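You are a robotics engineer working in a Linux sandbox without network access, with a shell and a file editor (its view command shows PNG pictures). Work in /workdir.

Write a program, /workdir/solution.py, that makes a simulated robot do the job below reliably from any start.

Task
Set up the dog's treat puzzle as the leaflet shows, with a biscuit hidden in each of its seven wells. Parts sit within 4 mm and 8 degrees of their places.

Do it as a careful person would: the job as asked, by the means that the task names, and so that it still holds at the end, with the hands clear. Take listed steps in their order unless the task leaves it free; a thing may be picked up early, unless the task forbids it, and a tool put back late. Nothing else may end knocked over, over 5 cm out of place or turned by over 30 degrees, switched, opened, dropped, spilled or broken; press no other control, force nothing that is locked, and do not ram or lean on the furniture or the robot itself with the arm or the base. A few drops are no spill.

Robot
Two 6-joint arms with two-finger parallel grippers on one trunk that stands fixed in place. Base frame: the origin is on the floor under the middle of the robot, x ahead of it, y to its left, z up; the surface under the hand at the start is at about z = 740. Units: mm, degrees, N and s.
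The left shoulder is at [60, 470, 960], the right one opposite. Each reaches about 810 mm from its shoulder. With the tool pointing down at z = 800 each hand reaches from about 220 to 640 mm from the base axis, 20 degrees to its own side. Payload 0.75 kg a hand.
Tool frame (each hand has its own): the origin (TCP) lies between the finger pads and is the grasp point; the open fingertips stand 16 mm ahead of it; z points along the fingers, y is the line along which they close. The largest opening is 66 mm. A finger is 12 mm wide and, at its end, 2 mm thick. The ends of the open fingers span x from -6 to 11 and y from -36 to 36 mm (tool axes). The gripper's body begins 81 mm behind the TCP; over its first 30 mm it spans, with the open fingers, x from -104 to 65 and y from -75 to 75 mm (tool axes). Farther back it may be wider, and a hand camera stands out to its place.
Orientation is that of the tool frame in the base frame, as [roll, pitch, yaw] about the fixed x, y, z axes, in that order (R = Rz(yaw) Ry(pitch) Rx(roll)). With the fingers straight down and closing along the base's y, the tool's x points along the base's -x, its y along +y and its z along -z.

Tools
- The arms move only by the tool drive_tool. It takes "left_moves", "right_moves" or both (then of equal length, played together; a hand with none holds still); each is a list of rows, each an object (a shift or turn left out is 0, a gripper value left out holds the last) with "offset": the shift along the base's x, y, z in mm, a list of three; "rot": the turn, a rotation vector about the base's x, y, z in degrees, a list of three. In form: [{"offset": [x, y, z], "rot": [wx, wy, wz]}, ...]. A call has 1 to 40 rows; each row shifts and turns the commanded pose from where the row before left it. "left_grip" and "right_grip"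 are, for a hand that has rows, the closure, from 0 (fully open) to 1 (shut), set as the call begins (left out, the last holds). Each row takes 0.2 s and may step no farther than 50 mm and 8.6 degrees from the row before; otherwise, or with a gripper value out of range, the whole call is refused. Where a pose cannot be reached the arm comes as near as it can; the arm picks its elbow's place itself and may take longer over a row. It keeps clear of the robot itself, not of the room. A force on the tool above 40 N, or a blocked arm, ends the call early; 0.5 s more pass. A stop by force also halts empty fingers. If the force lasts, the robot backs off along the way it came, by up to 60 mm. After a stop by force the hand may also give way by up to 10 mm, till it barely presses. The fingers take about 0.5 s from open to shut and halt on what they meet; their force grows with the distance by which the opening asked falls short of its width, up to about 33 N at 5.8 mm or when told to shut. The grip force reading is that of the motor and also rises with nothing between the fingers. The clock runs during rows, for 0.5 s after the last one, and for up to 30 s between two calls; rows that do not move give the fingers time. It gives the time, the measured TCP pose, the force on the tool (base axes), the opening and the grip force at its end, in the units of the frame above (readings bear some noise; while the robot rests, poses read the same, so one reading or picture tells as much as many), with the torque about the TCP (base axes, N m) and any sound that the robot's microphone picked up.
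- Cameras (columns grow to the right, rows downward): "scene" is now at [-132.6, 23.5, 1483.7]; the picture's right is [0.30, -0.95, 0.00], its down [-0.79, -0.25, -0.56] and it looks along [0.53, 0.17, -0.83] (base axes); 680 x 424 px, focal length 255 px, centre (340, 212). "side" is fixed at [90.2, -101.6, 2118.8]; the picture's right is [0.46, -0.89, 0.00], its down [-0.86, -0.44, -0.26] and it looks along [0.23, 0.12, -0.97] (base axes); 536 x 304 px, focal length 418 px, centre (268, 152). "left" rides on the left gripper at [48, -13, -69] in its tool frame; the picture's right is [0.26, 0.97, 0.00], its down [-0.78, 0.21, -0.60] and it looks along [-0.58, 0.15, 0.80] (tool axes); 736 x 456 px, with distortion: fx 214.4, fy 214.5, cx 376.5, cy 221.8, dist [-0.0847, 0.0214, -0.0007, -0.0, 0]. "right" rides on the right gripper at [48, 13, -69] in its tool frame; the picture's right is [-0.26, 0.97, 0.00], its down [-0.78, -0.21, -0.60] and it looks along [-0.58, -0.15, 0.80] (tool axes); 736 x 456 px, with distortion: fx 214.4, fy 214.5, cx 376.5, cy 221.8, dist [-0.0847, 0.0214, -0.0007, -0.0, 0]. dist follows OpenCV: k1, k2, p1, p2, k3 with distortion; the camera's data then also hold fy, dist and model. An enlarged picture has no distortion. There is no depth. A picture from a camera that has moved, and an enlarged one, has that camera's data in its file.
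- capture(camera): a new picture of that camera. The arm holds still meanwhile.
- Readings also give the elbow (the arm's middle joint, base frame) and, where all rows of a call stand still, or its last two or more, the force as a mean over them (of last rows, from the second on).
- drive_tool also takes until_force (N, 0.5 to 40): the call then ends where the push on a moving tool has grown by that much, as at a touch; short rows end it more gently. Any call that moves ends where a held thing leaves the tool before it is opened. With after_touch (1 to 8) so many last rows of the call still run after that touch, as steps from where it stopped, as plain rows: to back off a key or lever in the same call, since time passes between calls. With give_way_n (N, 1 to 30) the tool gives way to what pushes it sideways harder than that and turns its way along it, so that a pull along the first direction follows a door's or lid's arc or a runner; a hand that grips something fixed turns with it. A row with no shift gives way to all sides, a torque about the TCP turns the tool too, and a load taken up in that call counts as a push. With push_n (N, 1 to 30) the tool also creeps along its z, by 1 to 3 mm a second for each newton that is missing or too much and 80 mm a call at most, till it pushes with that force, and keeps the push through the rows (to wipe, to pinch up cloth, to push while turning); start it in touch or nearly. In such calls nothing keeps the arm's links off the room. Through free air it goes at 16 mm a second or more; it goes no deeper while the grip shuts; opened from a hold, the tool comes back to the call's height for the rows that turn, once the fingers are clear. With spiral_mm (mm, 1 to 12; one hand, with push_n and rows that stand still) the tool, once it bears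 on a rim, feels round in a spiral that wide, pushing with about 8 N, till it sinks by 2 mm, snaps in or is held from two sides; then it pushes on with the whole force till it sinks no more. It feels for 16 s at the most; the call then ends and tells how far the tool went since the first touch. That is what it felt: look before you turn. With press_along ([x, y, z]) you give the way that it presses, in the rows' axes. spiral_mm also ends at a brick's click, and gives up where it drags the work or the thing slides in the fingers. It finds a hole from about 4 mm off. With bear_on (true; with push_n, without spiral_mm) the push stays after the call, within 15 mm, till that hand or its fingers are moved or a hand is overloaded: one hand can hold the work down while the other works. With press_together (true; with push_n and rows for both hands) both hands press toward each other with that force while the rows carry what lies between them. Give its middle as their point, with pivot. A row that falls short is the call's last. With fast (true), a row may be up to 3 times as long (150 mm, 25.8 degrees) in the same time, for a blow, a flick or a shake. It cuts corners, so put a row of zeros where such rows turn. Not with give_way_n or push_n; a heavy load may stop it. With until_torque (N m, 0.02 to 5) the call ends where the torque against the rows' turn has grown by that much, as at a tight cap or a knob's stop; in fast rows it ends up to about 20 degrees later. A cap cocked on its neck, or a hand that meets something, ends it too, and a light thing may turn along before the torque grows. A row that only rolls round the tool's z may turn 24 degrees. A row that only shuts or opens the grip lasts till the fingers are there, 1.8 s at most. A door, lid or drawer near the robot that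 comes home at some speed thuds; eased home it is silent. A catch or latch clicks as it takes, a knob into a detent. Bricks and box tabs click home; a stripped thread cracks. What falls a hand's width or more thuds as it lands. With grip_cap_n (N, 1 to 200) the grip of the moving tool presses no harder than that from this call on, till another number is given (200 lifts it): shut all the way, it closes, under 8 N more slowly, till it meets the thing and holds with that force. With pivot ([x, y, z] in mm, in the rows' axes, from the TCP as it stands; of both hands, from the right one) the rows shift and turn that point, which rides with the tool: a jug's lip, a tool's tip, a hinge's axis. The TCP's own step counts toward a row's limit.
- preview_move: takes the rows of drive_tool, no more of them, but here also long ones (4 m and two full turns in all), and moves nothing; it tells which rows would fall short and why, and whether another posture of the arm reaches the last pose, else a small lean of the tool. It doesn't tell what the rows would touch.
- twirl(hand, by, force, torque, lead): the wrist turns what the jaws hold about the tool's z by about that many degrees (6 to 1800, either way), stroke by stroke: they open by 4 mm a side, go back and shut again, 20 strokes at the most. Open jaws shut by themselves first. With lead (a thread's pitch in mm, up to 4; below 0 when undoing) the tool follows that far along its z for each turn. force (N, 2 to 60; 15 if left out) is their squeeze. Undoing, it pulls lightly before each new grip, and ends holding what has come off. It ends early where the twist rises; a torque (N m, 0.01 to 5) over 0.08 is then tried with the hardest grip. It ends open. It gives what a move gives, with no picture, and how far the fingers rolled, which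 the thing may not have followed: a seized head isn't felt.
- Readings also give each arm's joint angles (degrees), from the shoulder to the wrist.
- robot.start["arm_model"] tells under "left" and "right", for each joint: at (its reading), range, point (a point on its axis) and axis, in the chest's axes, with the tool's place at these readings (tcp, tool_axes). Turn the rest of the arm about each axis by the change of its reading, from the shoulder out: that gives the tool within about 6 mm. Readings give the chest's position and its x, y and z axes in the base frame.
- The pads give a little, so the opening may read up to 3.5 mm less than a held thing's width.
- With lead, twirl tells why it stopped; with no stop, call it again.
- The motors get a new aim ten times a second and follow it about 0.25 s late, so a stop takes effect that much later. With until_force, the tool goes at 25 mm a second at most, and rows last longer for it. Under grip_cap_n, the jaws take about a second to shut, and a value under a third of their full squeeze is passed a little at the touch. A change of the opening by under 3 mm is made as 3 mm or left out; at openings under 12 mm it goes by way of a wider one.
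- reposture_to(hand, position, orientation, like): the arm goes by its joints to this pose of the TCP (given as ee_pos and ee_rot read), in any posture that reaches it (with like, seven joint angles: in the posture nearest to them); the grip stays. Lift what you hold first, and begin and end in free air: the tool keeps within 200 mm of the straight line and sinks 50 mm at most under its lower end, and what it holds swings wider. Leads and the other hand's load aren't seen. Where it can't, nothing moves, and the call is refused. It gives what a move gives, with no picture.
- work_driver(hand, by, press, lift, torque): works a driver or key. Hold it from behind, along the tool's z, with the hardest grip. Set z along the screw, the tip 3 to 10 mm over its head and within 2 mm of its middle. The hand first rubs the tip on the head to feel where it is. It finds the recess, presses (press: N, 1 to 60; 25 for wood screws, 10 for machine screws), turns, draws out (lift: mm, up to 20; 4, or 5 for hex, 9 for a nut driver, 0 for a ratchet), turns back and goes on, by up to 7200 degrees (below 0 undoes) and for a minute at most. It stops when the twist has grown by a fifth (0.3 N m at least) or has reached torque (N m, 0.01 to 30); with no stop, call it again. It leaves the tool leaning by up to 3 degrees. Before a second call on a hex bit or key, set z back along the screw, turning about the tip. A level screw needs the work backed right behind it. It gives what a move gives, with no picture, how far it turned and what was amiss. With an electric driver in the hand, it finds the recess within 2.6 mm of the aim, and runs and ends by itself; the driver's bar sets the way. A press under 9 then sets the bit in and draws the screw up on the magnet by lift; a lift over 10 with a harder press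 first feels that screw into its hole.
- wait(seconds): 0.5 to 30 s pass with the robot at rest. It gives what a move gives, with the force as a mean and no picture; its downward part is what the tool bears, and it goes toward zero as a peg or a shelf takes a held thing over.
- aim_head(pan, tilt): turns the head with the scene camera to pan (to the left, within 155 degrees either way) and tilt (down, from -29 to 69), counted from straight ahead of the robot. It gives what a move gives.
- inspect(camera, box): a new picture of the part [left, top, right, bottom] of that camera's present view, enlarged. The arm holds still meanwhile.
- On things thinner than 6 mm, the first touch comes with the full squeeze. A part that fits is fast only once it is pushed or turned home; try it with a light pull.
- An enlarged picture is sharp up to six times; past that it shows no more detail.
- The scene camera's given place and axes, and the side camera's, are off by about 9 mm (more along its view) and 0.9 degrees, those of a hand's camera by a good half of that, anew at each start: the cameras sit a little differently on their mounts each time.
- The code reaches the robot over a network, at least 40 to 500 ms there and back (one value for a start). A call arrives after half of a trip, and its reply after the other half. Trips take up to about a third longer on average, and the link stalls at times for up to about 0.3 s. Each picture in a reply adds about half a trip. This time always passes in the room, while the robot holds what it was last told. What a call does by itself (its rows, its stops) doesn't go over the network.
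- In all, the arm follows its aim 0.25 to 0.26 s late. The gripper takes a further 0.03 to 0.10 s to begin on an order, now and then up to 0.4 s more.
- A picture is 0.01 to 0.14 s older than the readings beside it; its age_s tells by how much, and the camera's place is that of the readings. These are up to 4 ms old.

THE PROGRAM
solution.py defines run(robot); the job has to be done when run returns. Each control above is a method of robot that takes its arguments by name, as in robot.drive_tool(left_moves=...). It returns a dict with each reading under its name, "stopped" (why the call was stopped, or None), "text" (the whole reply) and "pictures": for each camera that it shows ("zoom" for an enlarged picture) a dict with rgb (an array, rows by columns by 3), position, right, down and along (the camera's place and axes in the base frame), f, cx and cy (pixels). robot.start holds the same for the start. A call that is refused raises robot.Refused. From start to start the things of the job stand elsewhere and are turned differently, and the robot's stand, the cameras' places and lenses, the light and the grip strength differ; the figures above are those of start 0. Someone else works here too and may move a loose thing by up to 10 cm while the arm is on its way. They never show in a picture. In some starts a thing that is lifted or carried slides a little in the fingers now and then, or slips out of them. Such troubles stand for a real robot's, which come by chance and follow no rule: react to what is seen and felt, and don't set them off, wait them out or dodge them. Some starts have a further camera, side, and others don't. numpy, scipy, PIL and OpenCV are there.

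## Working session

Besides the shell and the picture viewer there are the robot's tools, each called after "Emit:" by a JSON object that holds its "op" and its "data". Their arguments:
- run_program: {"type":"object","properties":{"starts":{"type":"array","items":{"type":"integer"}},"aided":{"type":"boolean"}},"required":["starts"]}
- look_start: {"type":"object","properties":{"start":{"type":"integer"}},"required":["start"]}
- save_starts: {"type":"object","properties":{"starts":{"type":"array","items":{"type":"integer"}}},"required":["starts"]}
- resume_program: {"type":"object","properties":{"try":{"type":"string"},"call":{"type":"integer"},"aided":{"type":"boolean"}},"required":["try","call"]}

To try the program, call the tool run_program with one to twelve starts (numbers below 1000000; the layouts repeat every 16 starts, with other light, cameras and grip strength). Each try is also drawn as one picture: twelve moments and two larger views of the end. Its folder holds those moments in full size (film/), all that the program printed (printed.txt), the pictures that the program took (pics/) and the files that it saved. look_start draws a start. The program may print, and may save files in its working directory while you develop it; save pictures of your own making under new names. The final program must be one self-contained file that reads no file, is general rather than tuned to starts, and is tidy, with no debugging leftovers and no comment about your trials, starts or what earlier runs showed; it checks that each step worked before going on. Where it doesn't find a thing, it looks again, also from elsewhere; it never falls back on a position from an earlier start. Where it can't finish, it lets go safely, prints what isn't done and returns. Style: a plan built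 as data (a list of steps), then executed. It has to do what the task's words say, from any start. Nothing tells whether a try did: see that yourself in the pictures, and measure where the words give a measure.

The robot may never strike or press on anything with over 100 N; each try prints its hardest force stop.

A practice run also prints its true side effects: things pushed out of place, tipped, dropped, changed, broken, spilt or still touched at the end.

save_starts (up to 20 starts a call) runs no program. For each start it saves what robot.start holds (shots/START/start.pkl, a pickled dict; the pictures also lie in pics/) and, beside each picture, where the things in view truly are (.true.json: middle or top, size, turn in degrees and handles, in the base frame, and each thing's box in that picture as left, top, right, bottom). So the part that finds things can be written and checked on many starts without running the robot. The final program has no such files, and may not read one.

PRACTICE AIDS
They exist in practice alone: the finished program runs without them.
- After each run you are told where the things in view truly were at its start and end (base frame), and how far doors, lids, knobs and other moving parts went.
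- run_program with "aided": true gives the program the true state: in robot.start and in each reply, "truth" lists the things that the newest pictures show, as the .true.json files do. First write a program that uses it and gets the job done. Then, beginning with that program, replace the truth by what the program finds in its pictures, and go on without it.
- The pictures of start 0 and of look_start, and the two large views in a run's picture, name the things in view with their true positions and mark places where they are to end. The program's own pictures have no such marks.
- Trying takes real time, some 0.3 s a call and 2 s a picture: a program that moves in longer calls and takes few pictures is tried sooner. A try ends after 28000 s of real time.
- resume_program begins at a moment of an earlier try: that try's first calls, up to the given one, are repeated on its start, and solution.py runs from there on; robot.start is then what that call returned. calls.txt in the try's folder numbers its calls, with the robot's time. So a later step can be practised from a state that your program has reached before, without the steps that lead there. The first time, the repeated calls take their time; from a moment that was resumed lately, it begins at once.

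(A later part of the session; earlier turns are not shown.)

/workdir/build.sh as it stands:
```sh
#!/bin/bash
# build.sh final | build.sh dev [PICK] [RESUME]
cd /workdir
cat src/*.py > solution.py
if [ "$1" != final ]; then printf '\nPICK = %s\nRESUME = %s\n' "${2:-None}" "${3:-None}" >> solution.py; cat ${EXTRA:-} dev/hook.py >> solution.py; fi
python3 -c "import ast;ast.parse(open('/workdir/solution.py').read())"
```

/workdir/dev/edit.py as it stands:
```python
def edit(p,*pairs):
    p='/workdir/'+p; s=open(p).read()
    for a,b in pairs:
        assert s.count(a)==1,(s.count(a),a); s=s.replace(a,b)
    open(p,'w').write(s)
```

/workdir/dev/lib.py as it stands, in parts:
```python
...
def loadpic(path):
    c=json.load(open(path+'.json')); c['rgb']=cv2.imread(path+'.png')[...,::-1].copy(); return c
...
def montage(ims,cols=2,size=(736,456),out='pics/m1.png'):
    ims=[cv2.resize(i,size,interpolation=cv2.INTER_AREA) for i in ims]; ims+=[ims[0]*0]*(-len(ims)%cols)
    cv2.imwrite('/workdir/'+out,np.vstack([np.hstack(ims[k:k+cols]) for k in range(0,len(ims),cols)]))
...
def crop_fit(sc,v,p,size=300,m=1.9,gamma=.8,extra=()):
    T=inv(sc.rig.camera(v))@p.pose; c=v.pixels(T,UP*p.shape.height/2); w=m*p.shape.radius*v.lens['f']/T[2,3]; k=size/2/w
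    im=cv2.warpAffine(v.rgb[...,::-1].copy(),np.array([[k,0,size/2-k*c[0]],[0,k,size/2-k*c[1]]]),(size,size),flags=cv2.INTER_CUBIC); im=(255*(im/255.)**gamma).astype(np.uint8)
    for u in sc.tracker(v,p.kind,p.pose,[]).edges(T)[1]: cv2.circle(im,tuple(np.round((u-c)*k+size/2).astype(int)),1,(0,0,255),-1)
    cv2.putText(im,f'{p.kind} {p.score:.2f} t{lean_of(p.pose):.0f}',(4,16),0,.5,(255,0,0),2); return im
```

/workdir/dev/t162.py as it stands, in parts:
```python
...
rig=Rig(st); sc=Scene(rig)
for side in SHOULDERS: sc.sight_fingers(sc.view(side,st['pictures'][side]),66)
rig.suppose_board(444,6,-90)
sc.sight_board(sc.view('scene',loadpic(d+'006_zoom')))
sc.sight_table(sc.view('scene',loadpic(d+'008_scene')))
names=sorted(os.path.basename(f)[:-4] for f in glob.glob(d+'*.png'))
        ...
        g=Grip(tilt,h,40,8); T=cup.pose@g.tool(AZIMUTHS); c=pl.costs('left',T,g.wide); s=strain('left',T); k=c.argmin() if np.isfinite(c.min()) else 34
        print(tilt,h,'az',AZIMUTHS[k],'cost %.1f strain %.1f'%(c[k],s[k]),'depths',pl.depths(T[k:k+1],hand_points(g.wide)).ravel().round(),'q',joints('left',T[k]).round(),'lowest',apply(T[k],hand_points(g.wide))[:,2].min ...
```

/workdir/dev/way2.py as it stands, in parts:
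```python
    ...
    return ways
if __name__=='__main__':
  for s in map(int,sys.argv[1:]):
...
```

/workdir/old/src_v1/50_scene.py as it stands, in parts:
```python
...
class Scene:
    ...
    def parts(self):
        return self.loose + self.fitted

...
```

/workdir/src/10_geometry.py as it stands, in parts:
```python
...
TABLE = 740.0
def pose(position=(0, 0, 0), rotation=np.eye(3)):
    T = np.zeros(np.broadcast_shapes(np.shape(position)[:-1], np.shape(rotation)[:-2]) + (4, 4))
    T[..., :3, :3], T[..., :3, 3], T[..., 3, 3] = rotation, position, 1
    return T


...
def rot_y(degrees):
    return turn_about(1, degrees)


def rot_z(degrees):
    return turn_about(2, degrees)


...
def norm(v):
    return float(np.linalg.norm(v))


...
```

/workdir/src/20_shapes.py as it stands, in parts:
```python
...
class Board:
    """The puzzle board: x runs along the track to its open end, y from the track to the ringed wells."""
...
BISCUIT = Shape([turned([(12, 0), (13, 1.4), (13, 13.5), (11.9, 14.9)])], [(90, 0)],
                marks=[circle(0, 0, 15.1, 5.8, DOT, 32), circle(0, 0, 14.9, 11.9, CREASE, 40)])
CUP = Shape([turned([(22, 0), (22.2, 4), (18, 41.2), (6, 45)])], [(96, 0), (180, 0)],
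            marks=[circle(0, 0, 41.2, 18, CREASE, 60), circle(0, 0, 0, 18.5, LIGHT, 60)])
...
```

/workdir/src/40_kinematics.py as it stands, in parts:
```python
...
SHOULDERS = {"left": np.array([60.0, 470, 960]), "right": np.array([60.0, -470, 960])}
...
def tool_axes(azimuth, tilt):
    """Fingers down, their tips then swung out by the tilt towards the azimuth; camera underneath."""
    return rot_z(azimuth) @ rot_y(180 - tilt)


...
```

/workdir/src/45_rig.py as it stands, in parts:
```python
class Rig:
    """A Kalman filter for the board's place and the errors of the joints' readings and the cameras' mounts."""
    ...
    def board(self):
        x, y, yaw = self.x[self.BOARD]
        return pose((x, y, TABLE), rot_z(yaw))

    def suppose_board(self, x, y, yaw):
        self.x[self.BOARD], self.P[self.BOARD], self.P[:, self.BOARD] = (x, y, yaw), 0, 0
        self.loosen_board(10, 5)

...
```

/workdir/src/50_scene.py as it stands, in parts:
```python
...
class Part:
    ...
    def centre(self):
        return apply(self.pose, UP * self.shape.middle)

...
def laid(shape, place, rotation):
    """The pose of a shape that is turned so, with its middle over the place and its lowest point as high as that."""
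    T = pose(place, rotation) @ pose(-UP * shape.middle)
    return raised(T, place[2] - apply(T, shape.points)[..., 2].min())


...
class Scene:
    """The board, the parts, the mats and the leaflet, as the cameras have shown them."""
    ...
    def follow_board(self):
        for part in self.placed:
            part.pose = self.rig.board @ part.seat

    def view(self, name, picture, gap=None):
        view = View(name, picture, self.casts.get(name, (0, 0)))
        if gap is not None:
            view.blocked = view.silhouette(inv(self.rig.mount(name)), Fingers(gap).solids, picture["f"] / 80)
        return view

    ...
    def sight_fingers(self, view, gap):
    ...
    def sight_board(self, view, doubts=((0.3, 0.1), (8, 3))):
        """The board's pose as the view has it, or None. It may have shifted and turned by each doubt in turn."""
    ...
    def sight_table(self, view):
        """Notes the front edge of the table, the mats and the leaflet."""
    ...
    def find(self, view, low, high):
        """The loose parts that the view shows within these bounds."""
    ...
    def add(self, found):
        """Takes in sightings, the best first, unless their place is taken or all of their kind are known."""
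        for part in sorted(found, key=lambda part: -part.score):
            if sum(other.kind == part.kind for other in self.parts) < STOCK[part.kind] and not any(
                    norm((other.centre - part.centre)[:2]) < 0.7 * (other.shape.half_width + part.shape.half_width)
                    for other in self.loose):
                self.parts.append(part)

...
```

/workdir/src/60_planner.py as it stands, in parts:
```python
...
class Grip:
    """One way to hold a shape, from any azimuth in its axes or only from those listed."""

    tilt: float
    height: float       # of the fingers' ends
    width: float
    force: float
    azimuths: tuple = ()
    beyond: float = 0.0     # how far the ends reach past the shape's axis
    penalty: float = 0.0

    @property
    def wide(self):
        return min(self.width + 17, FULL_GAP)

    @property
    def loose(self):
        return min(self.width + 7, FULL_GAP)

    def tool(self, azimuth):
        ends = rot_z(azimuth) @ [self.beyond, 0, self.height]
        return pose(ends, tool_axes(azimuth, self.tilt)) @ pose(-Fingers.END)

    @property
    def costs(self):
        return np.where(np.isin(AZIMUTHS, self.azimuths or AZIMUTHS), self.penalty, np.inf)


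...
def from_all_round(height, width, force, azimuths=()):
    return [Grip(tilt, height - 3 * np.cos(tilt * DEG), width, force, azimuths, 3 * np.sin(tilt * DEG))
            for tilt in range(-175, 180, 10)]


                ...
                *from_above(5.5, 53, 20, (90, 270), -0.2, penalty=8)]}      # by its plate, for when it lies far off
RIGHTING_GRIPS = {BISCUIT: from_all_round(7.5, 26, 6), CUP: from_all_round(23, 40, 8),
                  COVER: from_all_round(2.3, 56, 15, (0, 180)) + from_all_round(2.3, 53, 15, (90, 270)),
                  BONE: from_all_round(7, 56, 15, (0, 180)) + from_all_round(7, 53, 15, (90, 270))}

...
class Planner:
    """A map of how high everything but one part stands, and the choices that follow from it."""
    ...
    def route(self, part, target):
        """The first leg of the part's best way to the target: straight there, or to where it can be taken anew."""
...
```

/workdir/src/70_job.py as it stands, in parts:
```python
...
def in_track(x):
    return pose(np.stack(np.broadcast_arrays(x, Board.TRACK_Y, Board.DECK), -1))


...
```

```bash
cd /workdir && cat > dev/t167.py <<'E'
from lib import *
st=pickle.load(open('shots/167/start.pkl','rb')); d='runs/040_start167/pics/'
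rig=Rig(st); sc=Scene(rig)
for side in SHOULDERS: sc.sight_fingers(sc.view(side,st['pictures'][side]),66)
rig.suppose_board(439,-5,-97)
sc.sight_board(sc.view('scene',loadpic(d+'006_zoom')))
sc.sight_table(sc.view('scene',loadpic(d+'008_scene')))
names=sorted(os.path.basename(f)[:-4] for f in glob.glob(d+'*.png'))
for n in [n for n in names if n[4:] in SHOULDERS][2:10]:
    v=sc.view(n[4:],loadpic(d+n),66); sc.sight_fingers(v,66); sc.sight_board(v)
sc.sight_table(sc.view('scene',loadpic(d+'412_scene')))
for k,s in zip(('blue','red','yellow','bone'),(-82,-29,24,80)): sc.parts.append(Part(k,None,seat=in_track(s)))
for k,w in zip(('green','orange','orange'),Board.RING_WELLS): sc.parts.append(Part(k,None,seat=pose((*w,Board.DECK))))
sc.follow_board(); sc.fallen.add('green')
target=rig.board@pose((*Board.RING_WELLS[3],Board.DECK))
if __name__=='__main__':
    print('leaflet',sc.leaflet[:3].round().tolist()); ims=[]
    for n in ('415_zoom','417_left','432_left','447_left','462_left','477_left','492_left','495_left'):
        v=sc.view('scene' if 'zoom' in n else 'left',loadpic(d+n),45)
        f=[p for p in sc.find(v,np.array([650,200]),np.array([800,380])) if p.kind=='green']
        for p in f:
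            leg=Planner(sc,p).route(p,target)
            print(n,p.centre.round(),'axis',p.pose[:3,2].round(2),'score %.2f'%p.score,'dist',norm((p.centre-SHOULDERS['left'])[:2]).round(),'cost %.1f'%leg.cost,leg.grip and leg.grip.tilt,leg.azimuth); ims.append(crop_fit(sc,v,p,m=3))
        if not f: print(n,'none')
    montage(ims,4,(300,300))
E
python3 dev/t167.py
```

```text
leaflet [[684.0, 189.0, 740.0], [682.0, -255.0, 740.0], [814.0, 188.0, 1020.0]]Traceback (most recent call last):
  File "/workdir/dev/t167.py", line 19, in <module>
    v=sc.view('scene' if 'zoom' in n else 'left',loadpic(d+n),45)
  File "/workdir/src/50_scene.py", line 123, in view
    view.blocked = view.silhouette(inv(self.rig.mount(name)), Fingers(gap).solids, picture["f"] / 80)
                                       ~~~~~~~~~~~~~~^^^^^^
  File "/workdir/src/45_rig.py", line 30, in mount
    return self.mounts[side] @ self.error(side)
           ~~~~~~~~~~~^^^^^^
KeyError: 'scene'
```

View /workdir/pics/m1.png

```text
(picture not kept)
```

```bash
cd /workdir && sed -i "s/loadpic(d+n),45)/loadpic(d+n),None if 'zoom' in n else 45)/" dev/t167.py && python3 dev/t167.py
```

```text
leaflet [[684.0, 189.0, 740.0], [682.0, -255.0, 740.0], [814.0, 188.0, 1020.0]]Traceback (most recent call last):
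  File "/workdir/dev/t167.py", line 23, in <module>
    print(n,p.centre.round(),'axis',p.pose[:3,2].round(2),'score %.2f'%p.score,'dist',norm((p.centre-SHOULDERS['left'])[:2]).round(),'cost %.1f'%leg.cost,leg.grip and leg.grip.tilt,leg.azimuth); ims.append(crop_fit(sc,v,p,m=3))
                                                                                      ^^^^^^^^^^^^^^^^^^^^^^^^^^^^^^^^^^^^^^^^^^^^
AttributeError: 'float' object has no attribute 'round'
```

```bash
cd /workdir && sed -i "s/norm((p.centre-SHOULDERS\['left'\])\[:2\]).round()/round(norm((p.centre-SHOULDERS['left'])[:2]))/" dev/t167.py && python3 dev/t167.py
```

```text
leaflet [[684.0, 189.0, 740.0], [682.0, -255.0, 740.0], [814.0, 188.0, 1020.0]]
415_zoom [732. 256. 758.] axis [ 0.27  0.96 -0.07] score 0.76 dist 705 cost 36.6 85 330
417_left [732. 254. 755.] axis [ 0.35  0.93 -0.12] score 0.70 dist 706 cost inf None 0.0
432_left [728. 256. 756.] axis [ 0.33  0.94 -0.08] score 0.72 dist 702 cost 73.4 95 330
447_left [729. 256. 756.] axis [ 0.33  0.94 -0.08] score 0.71 dist 702 cost inf None 0.0
462_left [729. 255. 756.] axis [ 0.33  0.94 -0.08] score 0.74 dist 702 cost 70.7 95 330
477_left [729. 255. 756.] axis [ 0.33  0.94 -0.08] score 0.74 dist 702 cost inf None 0.0
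492_left [729. 256. 756.] axis [ 0.33  0.94 -0.08] score 0.73 dist 702 cost inf None 0.0
495_left [732. 253. 756.] axis [ 0.35  0.93 -0.12] score 0.77 dist 706 cost 86.3 95 320
```

View /workdir/pics/m1.png

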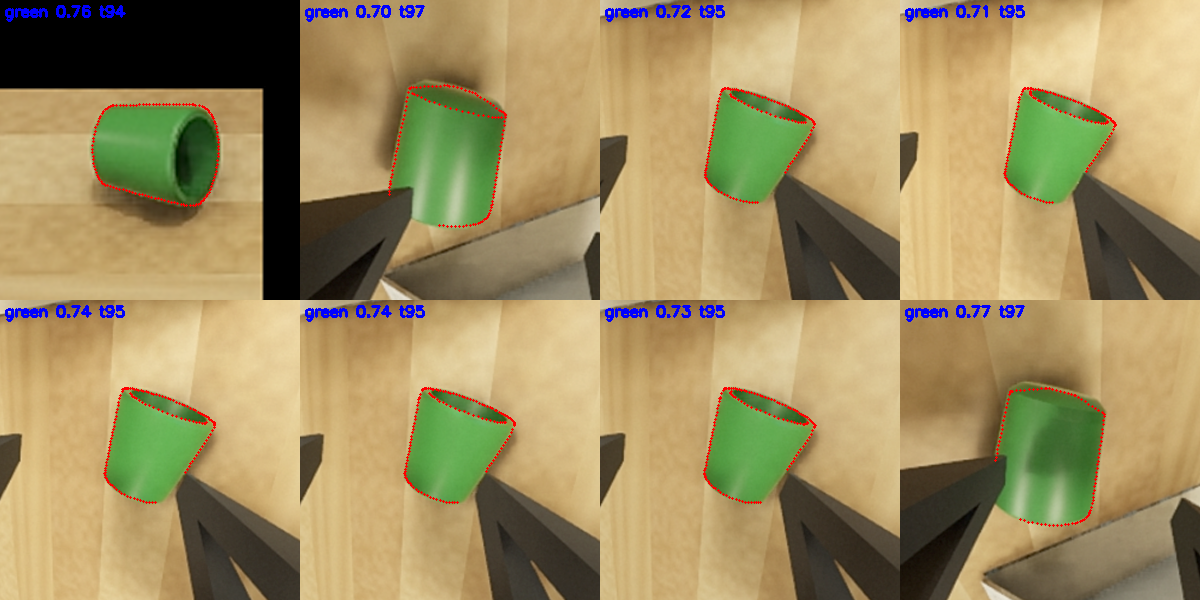

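```bash
cd /workdir && grep -n "^CUP\|^BISCUIT" -A4 src/*.py | head -24; grep -n "END" src/*.py | head -5; cat dev/fresh.py; echo ------; cat dev/topple.py; echo ------; cat dev/hook.py; grep -n "def tool_axes" -A6 src/*.py
```

```text
src/20_shapes.py:174:BISCUIT = Shape([turned([(12, 0), (13, 1.4), (13, 13.5), (11.9, 14.9)])], [(90, 0)],
src/20_shapes.py-175-                marks=[circle(0, 0, 15.1, 5.8, DOT, 32), circle(0, 0, 14.9, 11.9, CREASE, 40)])
src/20_shapes.py:176:CUP = Shape([turned([(22, 0), (22.2, 4), (18, 41.2), (6, 45)])], [(96, 0), (180, 0)],
src/20_shapes.py-177-            marks=[circle(0, 0, 41.2, 18, CREASE, 60), circle(0, 0, 0, 18.5, LIGHT, 60)])
src/20_shapes.py-178-COVER = Shape([box(26.5, 28, 0, 4.5, 0.8), turned([(10, 4.5), (10, 25.6), (8.6, 27)], count=24)],
src/20_shapes.py-179-              [(128, 0), (127, 90), (180, 0)], 180,
src/20_shapes.py-180-              [circle(0, 0, 26.5, 9.4, CREASE, 40, far_half) for far_half in (False, True)])
src/20_shapes.py:44:    INNER, OUTER, LIP_END, LIP_GAP = (108.4, 29.0), (119.7, 38.8), 51.8, 22.1
src/20_shapes.py:48:        (x, y), (xi, yi), (xo, yo), end, gap = self.HALF, self.INNER, self.OUTER, self.LIP_END, self.LIP_GAP
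src/20_shapes.py:73:        z = np.where(frame & (x < cls.LIP_END) & (off > cls.LIP_GAP), cls.LIP, z)
src/20_shapes.py:132:    END = np.array([3.6, 0.0, 15.0])    # midway between their ends
src/40_kinematics.py:4:UPPER_ARM, UPPER_ARM_BEND, FOREARM, HAND_LENGTH = 305.9, 11.31, 300.0, 199.8

_plain = run
def run(robot):
    robot.start = dict(robot.wait(seconds=0.5), pictures={s: robot.capture(camera=s)["pictures"][s] for s in SHOULDERS})
    _plain(robot)
------

# ================================================================ DEV: drop parts on purpose
TOPPLE = [("green", 100), ("orange", 100), None, ("green", 178), None]
def _topple(job, kind, lean):
    best = []
    for part in [p for p in job.scene.loose if p.kind == kind and (lean_of(p.pose) > 60) == (lean > 170) and not getattr(p, 'used', 0)]:
        pl = Planner(job.scene, part)
        for side, shoulder in SHOULDERS.items():
            outward = unit((part.centre - shoulder) * (1, 1, 0))
            spots = pl.spots(part, shoulder + 460 * outward)[:3]
            for grip in (RIGHTING_GRIPS if lean > 170 else GRIPS)[part.shape]:
                if part.shape is BONE and grip.width < 20: continue
                tools = part.pose @ grip.tool(AZIMUTHS)
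                take = grip.costs + pl.costs(side, tools, grip.wide) + (lean > 170) * (tools[:, 2, 1] / 0.12) ** 2
                az = AZIMUTHS[take.argmin()]
                if take.min() > 25: continue
                for sign, (cramped, spot), h in itertools.product((-1, 1), spots, (2, 25, 50)):
                    targets = laid(part.shape, spot[:3, 3] + UP * h, rot_z(AZIMUTHS) @ rot_y(sign * lean) @ rot_z(-az))
                    c = take.min() + pl.costs(side, targets @ grip.tool(az), grip.loose) + 3 * cramped + h / 8
                    best.append((Leg(c.min(), side, grip, az, targets[c.argmin()], False), part))
    if not best: return _log('TOPPLE none', kind)
    leg, part = min(best, key=lambda x: x[0].cost)
    _log('TOPPLE', kind, lean, leg.cost, leg.side, leg.grip.tilt, Part(kind, leg.target).bottom)
    if leg.cost > 35: return
    route = Planner.route; Planner.route = lambda *a: leg
    try:
        for _ in range(2):
            if job.take(part, leg, None): break
        else: return
    finally: Planner.route = route
    job.set_down(leg.target @ inv(job.load.held), Part(kind, leg.target).bottom); part.used = 1
_stock = Job.take_stock
def _first_stock(self):
    Job.take_stock = _stock; _stock(self); kinds = set()
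    for todo in TOPPLE:
        if todo is None:
            self.scene.fallen |= kinds; self.scene.failures.clear(); _stock(self); continue
        kinds.add(todo[0])
        try: _topple(self, *todo)
        except Setback: self.clear_hands()
Job.take_stock = _first_stock
------


# ================================================================ DEV HOOK
import pickle, time, copy, os, traceback
np.set_printoptions(precision=1, suppress=True, linewidth=200)
DEV = dict(calls=0, truth=None, events=[], ctl=[], t=0.0, file=None)
def _log(*a):
    if DEV['file'] is None: DEV['file'] = open('dev.txt', 'w')
    print(f"[{DEV['calls']}]", *a, file=DEV['file'], flush=True)
class _Robot:
    def __init__(self, robot):
        self._r, self.start, self.Refused = robot, robot.start, robot.Refused
    def __getattr__(self, name):
        f = getattr(self._r, name)
        def call(**kw):
            DEV['calls'] += 1
            r = f(**kw)
            if 'time_s' in r and name != 'capture': DEV.setdefault('raw', []).append((DEV['calls'], name, kw, {k: v for k, v in r.items() if k not in ('pictures', 'truth')}))
            if r.get('truth'): DEV['truth'] = r['truth']
            DEV['t'] = r.get('time_s', DEV['t']); DEV['reply'] = r
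            if r.get('stopped') or 'reach' in r['text'] or 'sound' in r['text'].lower() or 'heard' in r['text'].lower(): _log('REPLY', name, r.get('stopped'), r['text'][:400].replace('\n', ' | '))
            return r
        return call
def _kind(t): return [k for k in ('biscuit', 'blue', 'red', 'yellow', 'bone', 'green', 'orange', 'board', '') if k in t['name']][0]
def _true(scene, part):
    tr = DEV['truth'] or []
    b = [t for t in tr if _kind(t) == 'board']
    if b: DEV['B'] = pose(b[0]['centre'][:2] + [740], rot_z(b[0]['yaw']))
    c = [t for t in tr if _kind(t) == part.kind]
    if not c or 'B' not in DEV: return ''
    mine = apply(inv(scene.rig.board) @ part.pose, UP * part.shape.height / 2)
    t = min(c, key=lambda t: norm(apply(inv(DEV['B']), t['centre']) - mine))
    return f"true {apply(inv(DEV['B']), t['centre']) - UP * part.shape.height / 2} tilt {t['tilt']}" + (f" yaw {wrap(t['yaw'] - yaw_of(DEV['B']), 180):.0f}" if part.shape.period else '')
def _desc(scene, part):
    T = inv(scene.rig.board) @ part.pose
    return f"{part.kind} {part.score:.2f} at {T[:3, 3]} lean {lean_of(T):.1f} yaw {wrap(yaw_of(T), 180):.1f}"
def _wrap(cls, name):
    def deco(g):
        f = getattr(cls, name)
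        setattr(cls, name, lambda self, *a, **k: g(f, self, *a, **k))
    return deco
@_wrap(Scene, 'view')
def _(f, self, *a, **k):
    v = f(self, *a, **k); v.call = DEV['calls']
    if 'job' in DEV: DEV.setdefault('looks', {})[v.call] = copy.deepcopy(_state(DEV['job'], False))
    return v
@_wrap(Job, 'work')
def _(f, self): DEV['job'] = self; return f(self)
@_wrap(Job, 'note_failure')
def _(f, self): _log('NOTE failure'); return f(self)
@_wrap(Scene, 'examine_tumbled')
def _(f, self, view, *a, **k):
    DEV['quiet'] = True; p = f(self, view, *a, **k); DEV['quiet'] = False
    if view.name != 'scene': _log('  tumbled', _desc(self, p), _true(self, p)); DEV['events'].append((view.call, view.name, p.kind, inv(self.rig.camera(view)) @ p.pose, p.score))
    return p
@_wrap(Job, 'check_wells')
def _(f, self, view):
    n = len(self.scene.parts); f(self, view)
    for p in self.scene.parts[n:]: _log('WELL filled', p.seat[:2, 3])
@_wrap(Scene, 'track')
def _(f, self, view, *a, **k):
    p = f(self, view, *a, **k)
    if DEV.get('quiet'): return p
    _log('  track', _desc(self, p), _true(self, p))
    DEV['events'].append((view.call, view.name, p.kind, inv(self.rig.camera(view)) @ p.pose, p.score)); return p
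@_wrap(Scene, 'find')
def _(f, self, view, *a, **k):
    F = f(self, view, *a, **k)
    for p in F:
        DEV['events'].append((view.call, view.name, p.kind, inv(self.rig.camera(view)) @ p.pose, p.score))
        if view.name != 'scene': _log('  found', _desc(self, p), _true(self, p))
    return F
@_wrap(Scene, 'sight_board')
def _(f, self, view, *a, **k):
    before = inv(self.rig.camera(view)) @ self.rig.board
    B = f(self, view, *a, **k)
    if B is None: _log('  board NOT SEEN', DEV['bfit'])
    else:
        T = inv(self.rig.camera(view)) @ B; DEV['events'].append((view.call, view.name, 'board', T, 1))
        _log('  board', DEV['bfit'], 'off', motion_of(inv(before) @ T) / np.repeat([DEG, 1], 3), 'rest', motion_of(inv(self.rig.board) @ B) / np.repeat([DEG, 1], 3))
    return B
@_wrap(Arm, 'move')
def _(f, self, goal, *a, **k):
    d0 = difference(goal, self.tool); f(self, goal, *a, **k)
    _log('  move', self.side, d0, '->', difference(self.tool, goal), 'F', np.array(DEV['reply'][self.side + '_wrist_force']))
@_wrap(Arm, 'follow')
def _(f, self, *s, **k):
    f(self, *s, **k); _log('  follow', self.side, s[-1][-1][:3, 3], '->', difference(self.tool, s[-1][-1]), 'q', self.q.round())
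@_wrap(Arm, 'drive')
def _(f, self, s, *a, **k):
    before = (self.q, self.aim.copy(), self.way.copy(), self.trim.copy()); f(self, s, *a, **k)
    DEV['ctl'].append((DEV['calls'], self.side, *before, s[-1][-1], self.q, self.aim.copy(), self.way.copy(), k.get('free', True), len(s)))
@_wrap(Arm, 'set_gap')
def _(f, self, gap, **k):
    t = self.tool; f(self, gap, **k); _log('  gap', gap, '->', self.gap, 'force', DEV['reply'][self.side + '_gripper_force'], 'moved', difference(self.tool, t)[:3])
@_wrap(Arm, 'reposture')
def _(f, self, T):
    f(self, T); _log('reposture', self.aim - self.q, DEV['reply']['text'][:200].replace('\n', ' | '))
@_wrap(Job, 'take')
def _(f, self, part, leg, *a):
    _log('TAKE', _desc(self.scene, part), leg.side, 'tilt', leg.grip and leg.grip.tilt, f'cost {leg.cost:.1f}', 'final', leg.final); r = f(self, part, leg, *a)
    _log('TOOK', r and (r.side, r.grip.tilt, int(r.azimuth), round(float(r.cost), 1), r.final)); return r
@_wrap(Job, 'fit')
def _(f, self, *a):
    n = DEV['calls']; r = f(self, *a); _log('FIT', self.load.part.kind, r, DEV['calls'] - n); return r
@_wrap(Job, 'sight_seat')
def _(f, self, view, board, part, *a):
    f(self, view, board, part, *a); _log('SEAT', part.kind, None if part.seat is None else (part.seat[:2, 3], round(lean_of(part.seat))))
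@_wrap(Job, 'review')
def _(f, self):
    f(self); _log('REVIEW', [str(s) for s in self.undone])
@_wrap(Setback, '__init__')
def _(f, self, *a):
    f(self, *a); _log('SETBACK', *a)
@_wrap(Tracker, 'search')
def _(f, self, *a, **k):
    r = f(self, *a, **k)
    if isinstance(self.shape, Board): DEV['bfit'] = f'{r.match:.2f}/{r.count}'
    return r
@_wrap(Job, 'survey')
def _(f, self, *a):
    f(self, *a); _log('SURVEY', len(self.scene.parts), 'front', self.scene.front, [(p.kind[:3], round(float(p.score), 2)) for p in self.scene.loose])
    for p in self.scene.loose:
        if lean_of(p.pose) > 25: _log('  TUMBLED', _desc(self.scene, p), _true(self.scene, p))
def _state(job, mats=True):
    return dict(rig=job.rig.__dict__, scene={k: v if mats or k != 'mats' else np.packbits(v) for k, v in job.scene.__dict__.items() if k not in ('rig', 'parts')}, parts=[(p.kind, p.pose, p.score, p.seat) for p in job.scene.parts],
                arms={s: {k: v for k, v in a.__dict__.items() if k not in ('robot', 'rig')} for s, a in job.arms.items()}, out=job.out and job.out.side, calls=DEV['calls'])
def _stepper(name):
    @_wrap(Job, name)
    def _(f, self, step):
        pickle.dump(_state(self), open(f"state{DEV['calls']}.pkl", 'wb'))
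        _log('STEP', self.plan.index(step), step, f"t {DEV['t']:.0f} cpu {time.process_time():.0f} real {time.time() - DEV['t0']:.0f}"); return f(self, step)
_stepper('put'); _stepper('slide')
_run = run
def run(robot):
    DEV['t0'] = time.time()
    if RESUME:
        st = pickle.load(open(RESUME, 'rb')); DEV['calls'] = st['calls']
        def init(self, robot, plan):
            self.robot, self.plan, self.load, self.rig = robot, plan, None, Rig.__new__(Rig); self.rig.__dict__.update(st['rig']); self.scene = Scene(self.rig); self.scene.__dict__.update(st['scene'])
            self.scene.parts = [Part(*p) for p in st['parts']]; self.arms = {s: Arm.__new__(Arm) for s in SHOULDERS}
            for s, a in self.arms.items(): a.__dict__.update(st['arms'][s], robot=robot, rig=self.rig)
            self.setbacks = (Setback, robot.Refused)
            self.out, self.uncalibrated = st['out'] and self.arms[st['out']], []
        Job.__init__, Job.prepare = init, lambda self: None
        stock = Job.take_stock
        def first(self): Job.take_stock = stock
        Job.take_stock = first
    if PICK is not None:
        plan2 = [s for i, s in enumerate(leaflet_plan()) if i in PICK]; globals()['leaflet_plan'] = lambda: plan2
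    try: _run(_Robot(robot))
    except Exception: _log(traceback.format_exc()); print(traceback.format_exc()[-600:])
    _log('END', f"t {DEV['t']:.0f} cpu {time.process_time():.0f} real {time.time() - DEV['t0']:.0f}")
    pickle.dump(DEV.get('raw'), open('raw.pkl', 'wb')); pickle.dump(DEV.get('looks', {}), open('looks.pkl', 'wb'))
    pickle.dump((DEV['events'], DEV['ctl']), open('events.pkl', 'wb'))
src/40_kinematics.py:9:def tool_axes(azimuth, tilt):
src/40_kinematics.py-10-    """Fingers down, their tips then swung out by the tilt towards the azimuth; camera underneath."""
src/40_kinematics.py-11-    return rot_z(azimuth) @ rot_y(180 - tilt)
src/40_kinematics.py-12-
src/40_kinematics.py-13-
src/40_kinematics.py-14-def inward(point):
src/40_kinematics.py-15-    """The level direction from the point to the nearer shoulder."""
```

```bash
cd /workdir && python3 - <<'E'
import sys; sys.path.insert(0,'dev')
from edit import edit
edit('src/60_planner.py',
("    penalty: float = 0.0\n\n    @property\n    def wide","    penalty: float = 0.0\n    roll: float = 0.0       # of the hand about the fingers\n\n    @property\n    def wide"),
("pose(ends, tool_axes(azimuth, self.tilt)) @","pose(ends, tool_axes(azimuth, self.tilt) @ rot_z(self.roll)) @"),
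("RIGHTING_GRIPS = {BISCUIT: from_all_round(7.5, 26, 6), CUP: from_all_round(23, 40, 8),\n",
 "RIGHTING_GRIPS = {BISCUIT: from_all_round(7.5, 26, 6),\n                  CUP: from_all_round(23, 40, 8) + [Grip(90, 22.5, 45, 8, beyond=3, penalty=8, roll=roll) for roll in (-90, 90)],\n"))
E
cat > dev/t167b.py <<'E'
from t167 import *
allg=list(RIGHTING_GRIPS[CUP])
sc.parts=sc.placed
for name,g in (('old',allg[:-2]),('new',allg)):
  RIGHTING_GRIPS[CUP]=g; print(name,'rows: distance; columns: axis from radial 0..330')
  for dist in (660,690,705,720,735):
    row=[]
    for a in range(0,360,30):
        r=-8; c=SHOULDERS['left']+rot_z(r)@[dist,0,0]; c[2]=TABLE
        p=Part('green',laid(CUP,c,rot_z(r+a)@rot_y(96)@rot_z(3))); leg=Planner(sc,p).route(p,target)
        row.append('  -- ' if not leg.safe else '%4.0f%s'%(leg.cost,'e' if leg.grip.roll else ' '))
    print(dist,''.join(row),flush=True)
E
python3 dev/t167b.py; python3 dev/t167.py | tail -8
```

```text
old rows: distance; columns: axis from radial 0..330
660   34   35   38   20    5    2    3    2    6   18   34   34 
690   37   36   48   32   11    2    2    2   13   29   46   35 
705   37   37   51   39   18    3    1    2   16   36   55   38 
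720   41   42   64   --   37    4    3    5   27   64   60   42 
735   40   56   --   --   41   11    4    9   65   --   --   61 
new rows: distance; columns: axis from radial 0..330
660   34   35   20e  19e   5    2    3    2    6   18   20e  34 
690   37   36   21e  19e  11    2    2    2   13   20e  21e  35 
705   37   37   23e  20e  18    3    1    2   16   20e  23e  38 
720   41   42   64   21e  23e   4    3    5   22e  21e  60   42 
735   40   56   --   23e  41   11    4    9   65   --   --   61 
415_zoom [732. 256. 758.] axis [ 0.27  0.96 -0.07] score 0.76 dist 705 cost 19.4 90 320
417_left [732. 254. 755.] axis [ 0.35  0.93 -0.12] score 0.70 dist 706 cost 20.1 90 320
432_left [728. 256. 756.] axis [ 0.33  0.94 -0.08] score 0.72 dist 702 cost 19.4 90 320
447_left [729. 256. 756.] axis [ 0.33  0.94 -0.08] score 0.71 dist 702 cost 19.2 90 320
462_left [729. 255. 756.] axis [ 0.33  0.94 -0.08] score 0.74 dist 702 cost 19.5 90 320
477_left [729. 255. 756.] axis [ 0.33  0.94 -0.08] score 0.74 dist 702 cost 19.3 90 320
492_left [729. 256. 756.] axis [ 0.33  0.94 -0.08] score 0.73 dist 702 cost 19.2 90 320
495_left [732. 253. 756.] axis [ 0.35  0.93 -0.12] score 0.77 dist 706 cost 20.7 90 310
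```

```bash
cd /workdir && cp old/src_v8/* src/ && ./build.sh final && cmp solution.py old/solution_v8.py && echo "v8 restored"
```

```text
v8 restored
```

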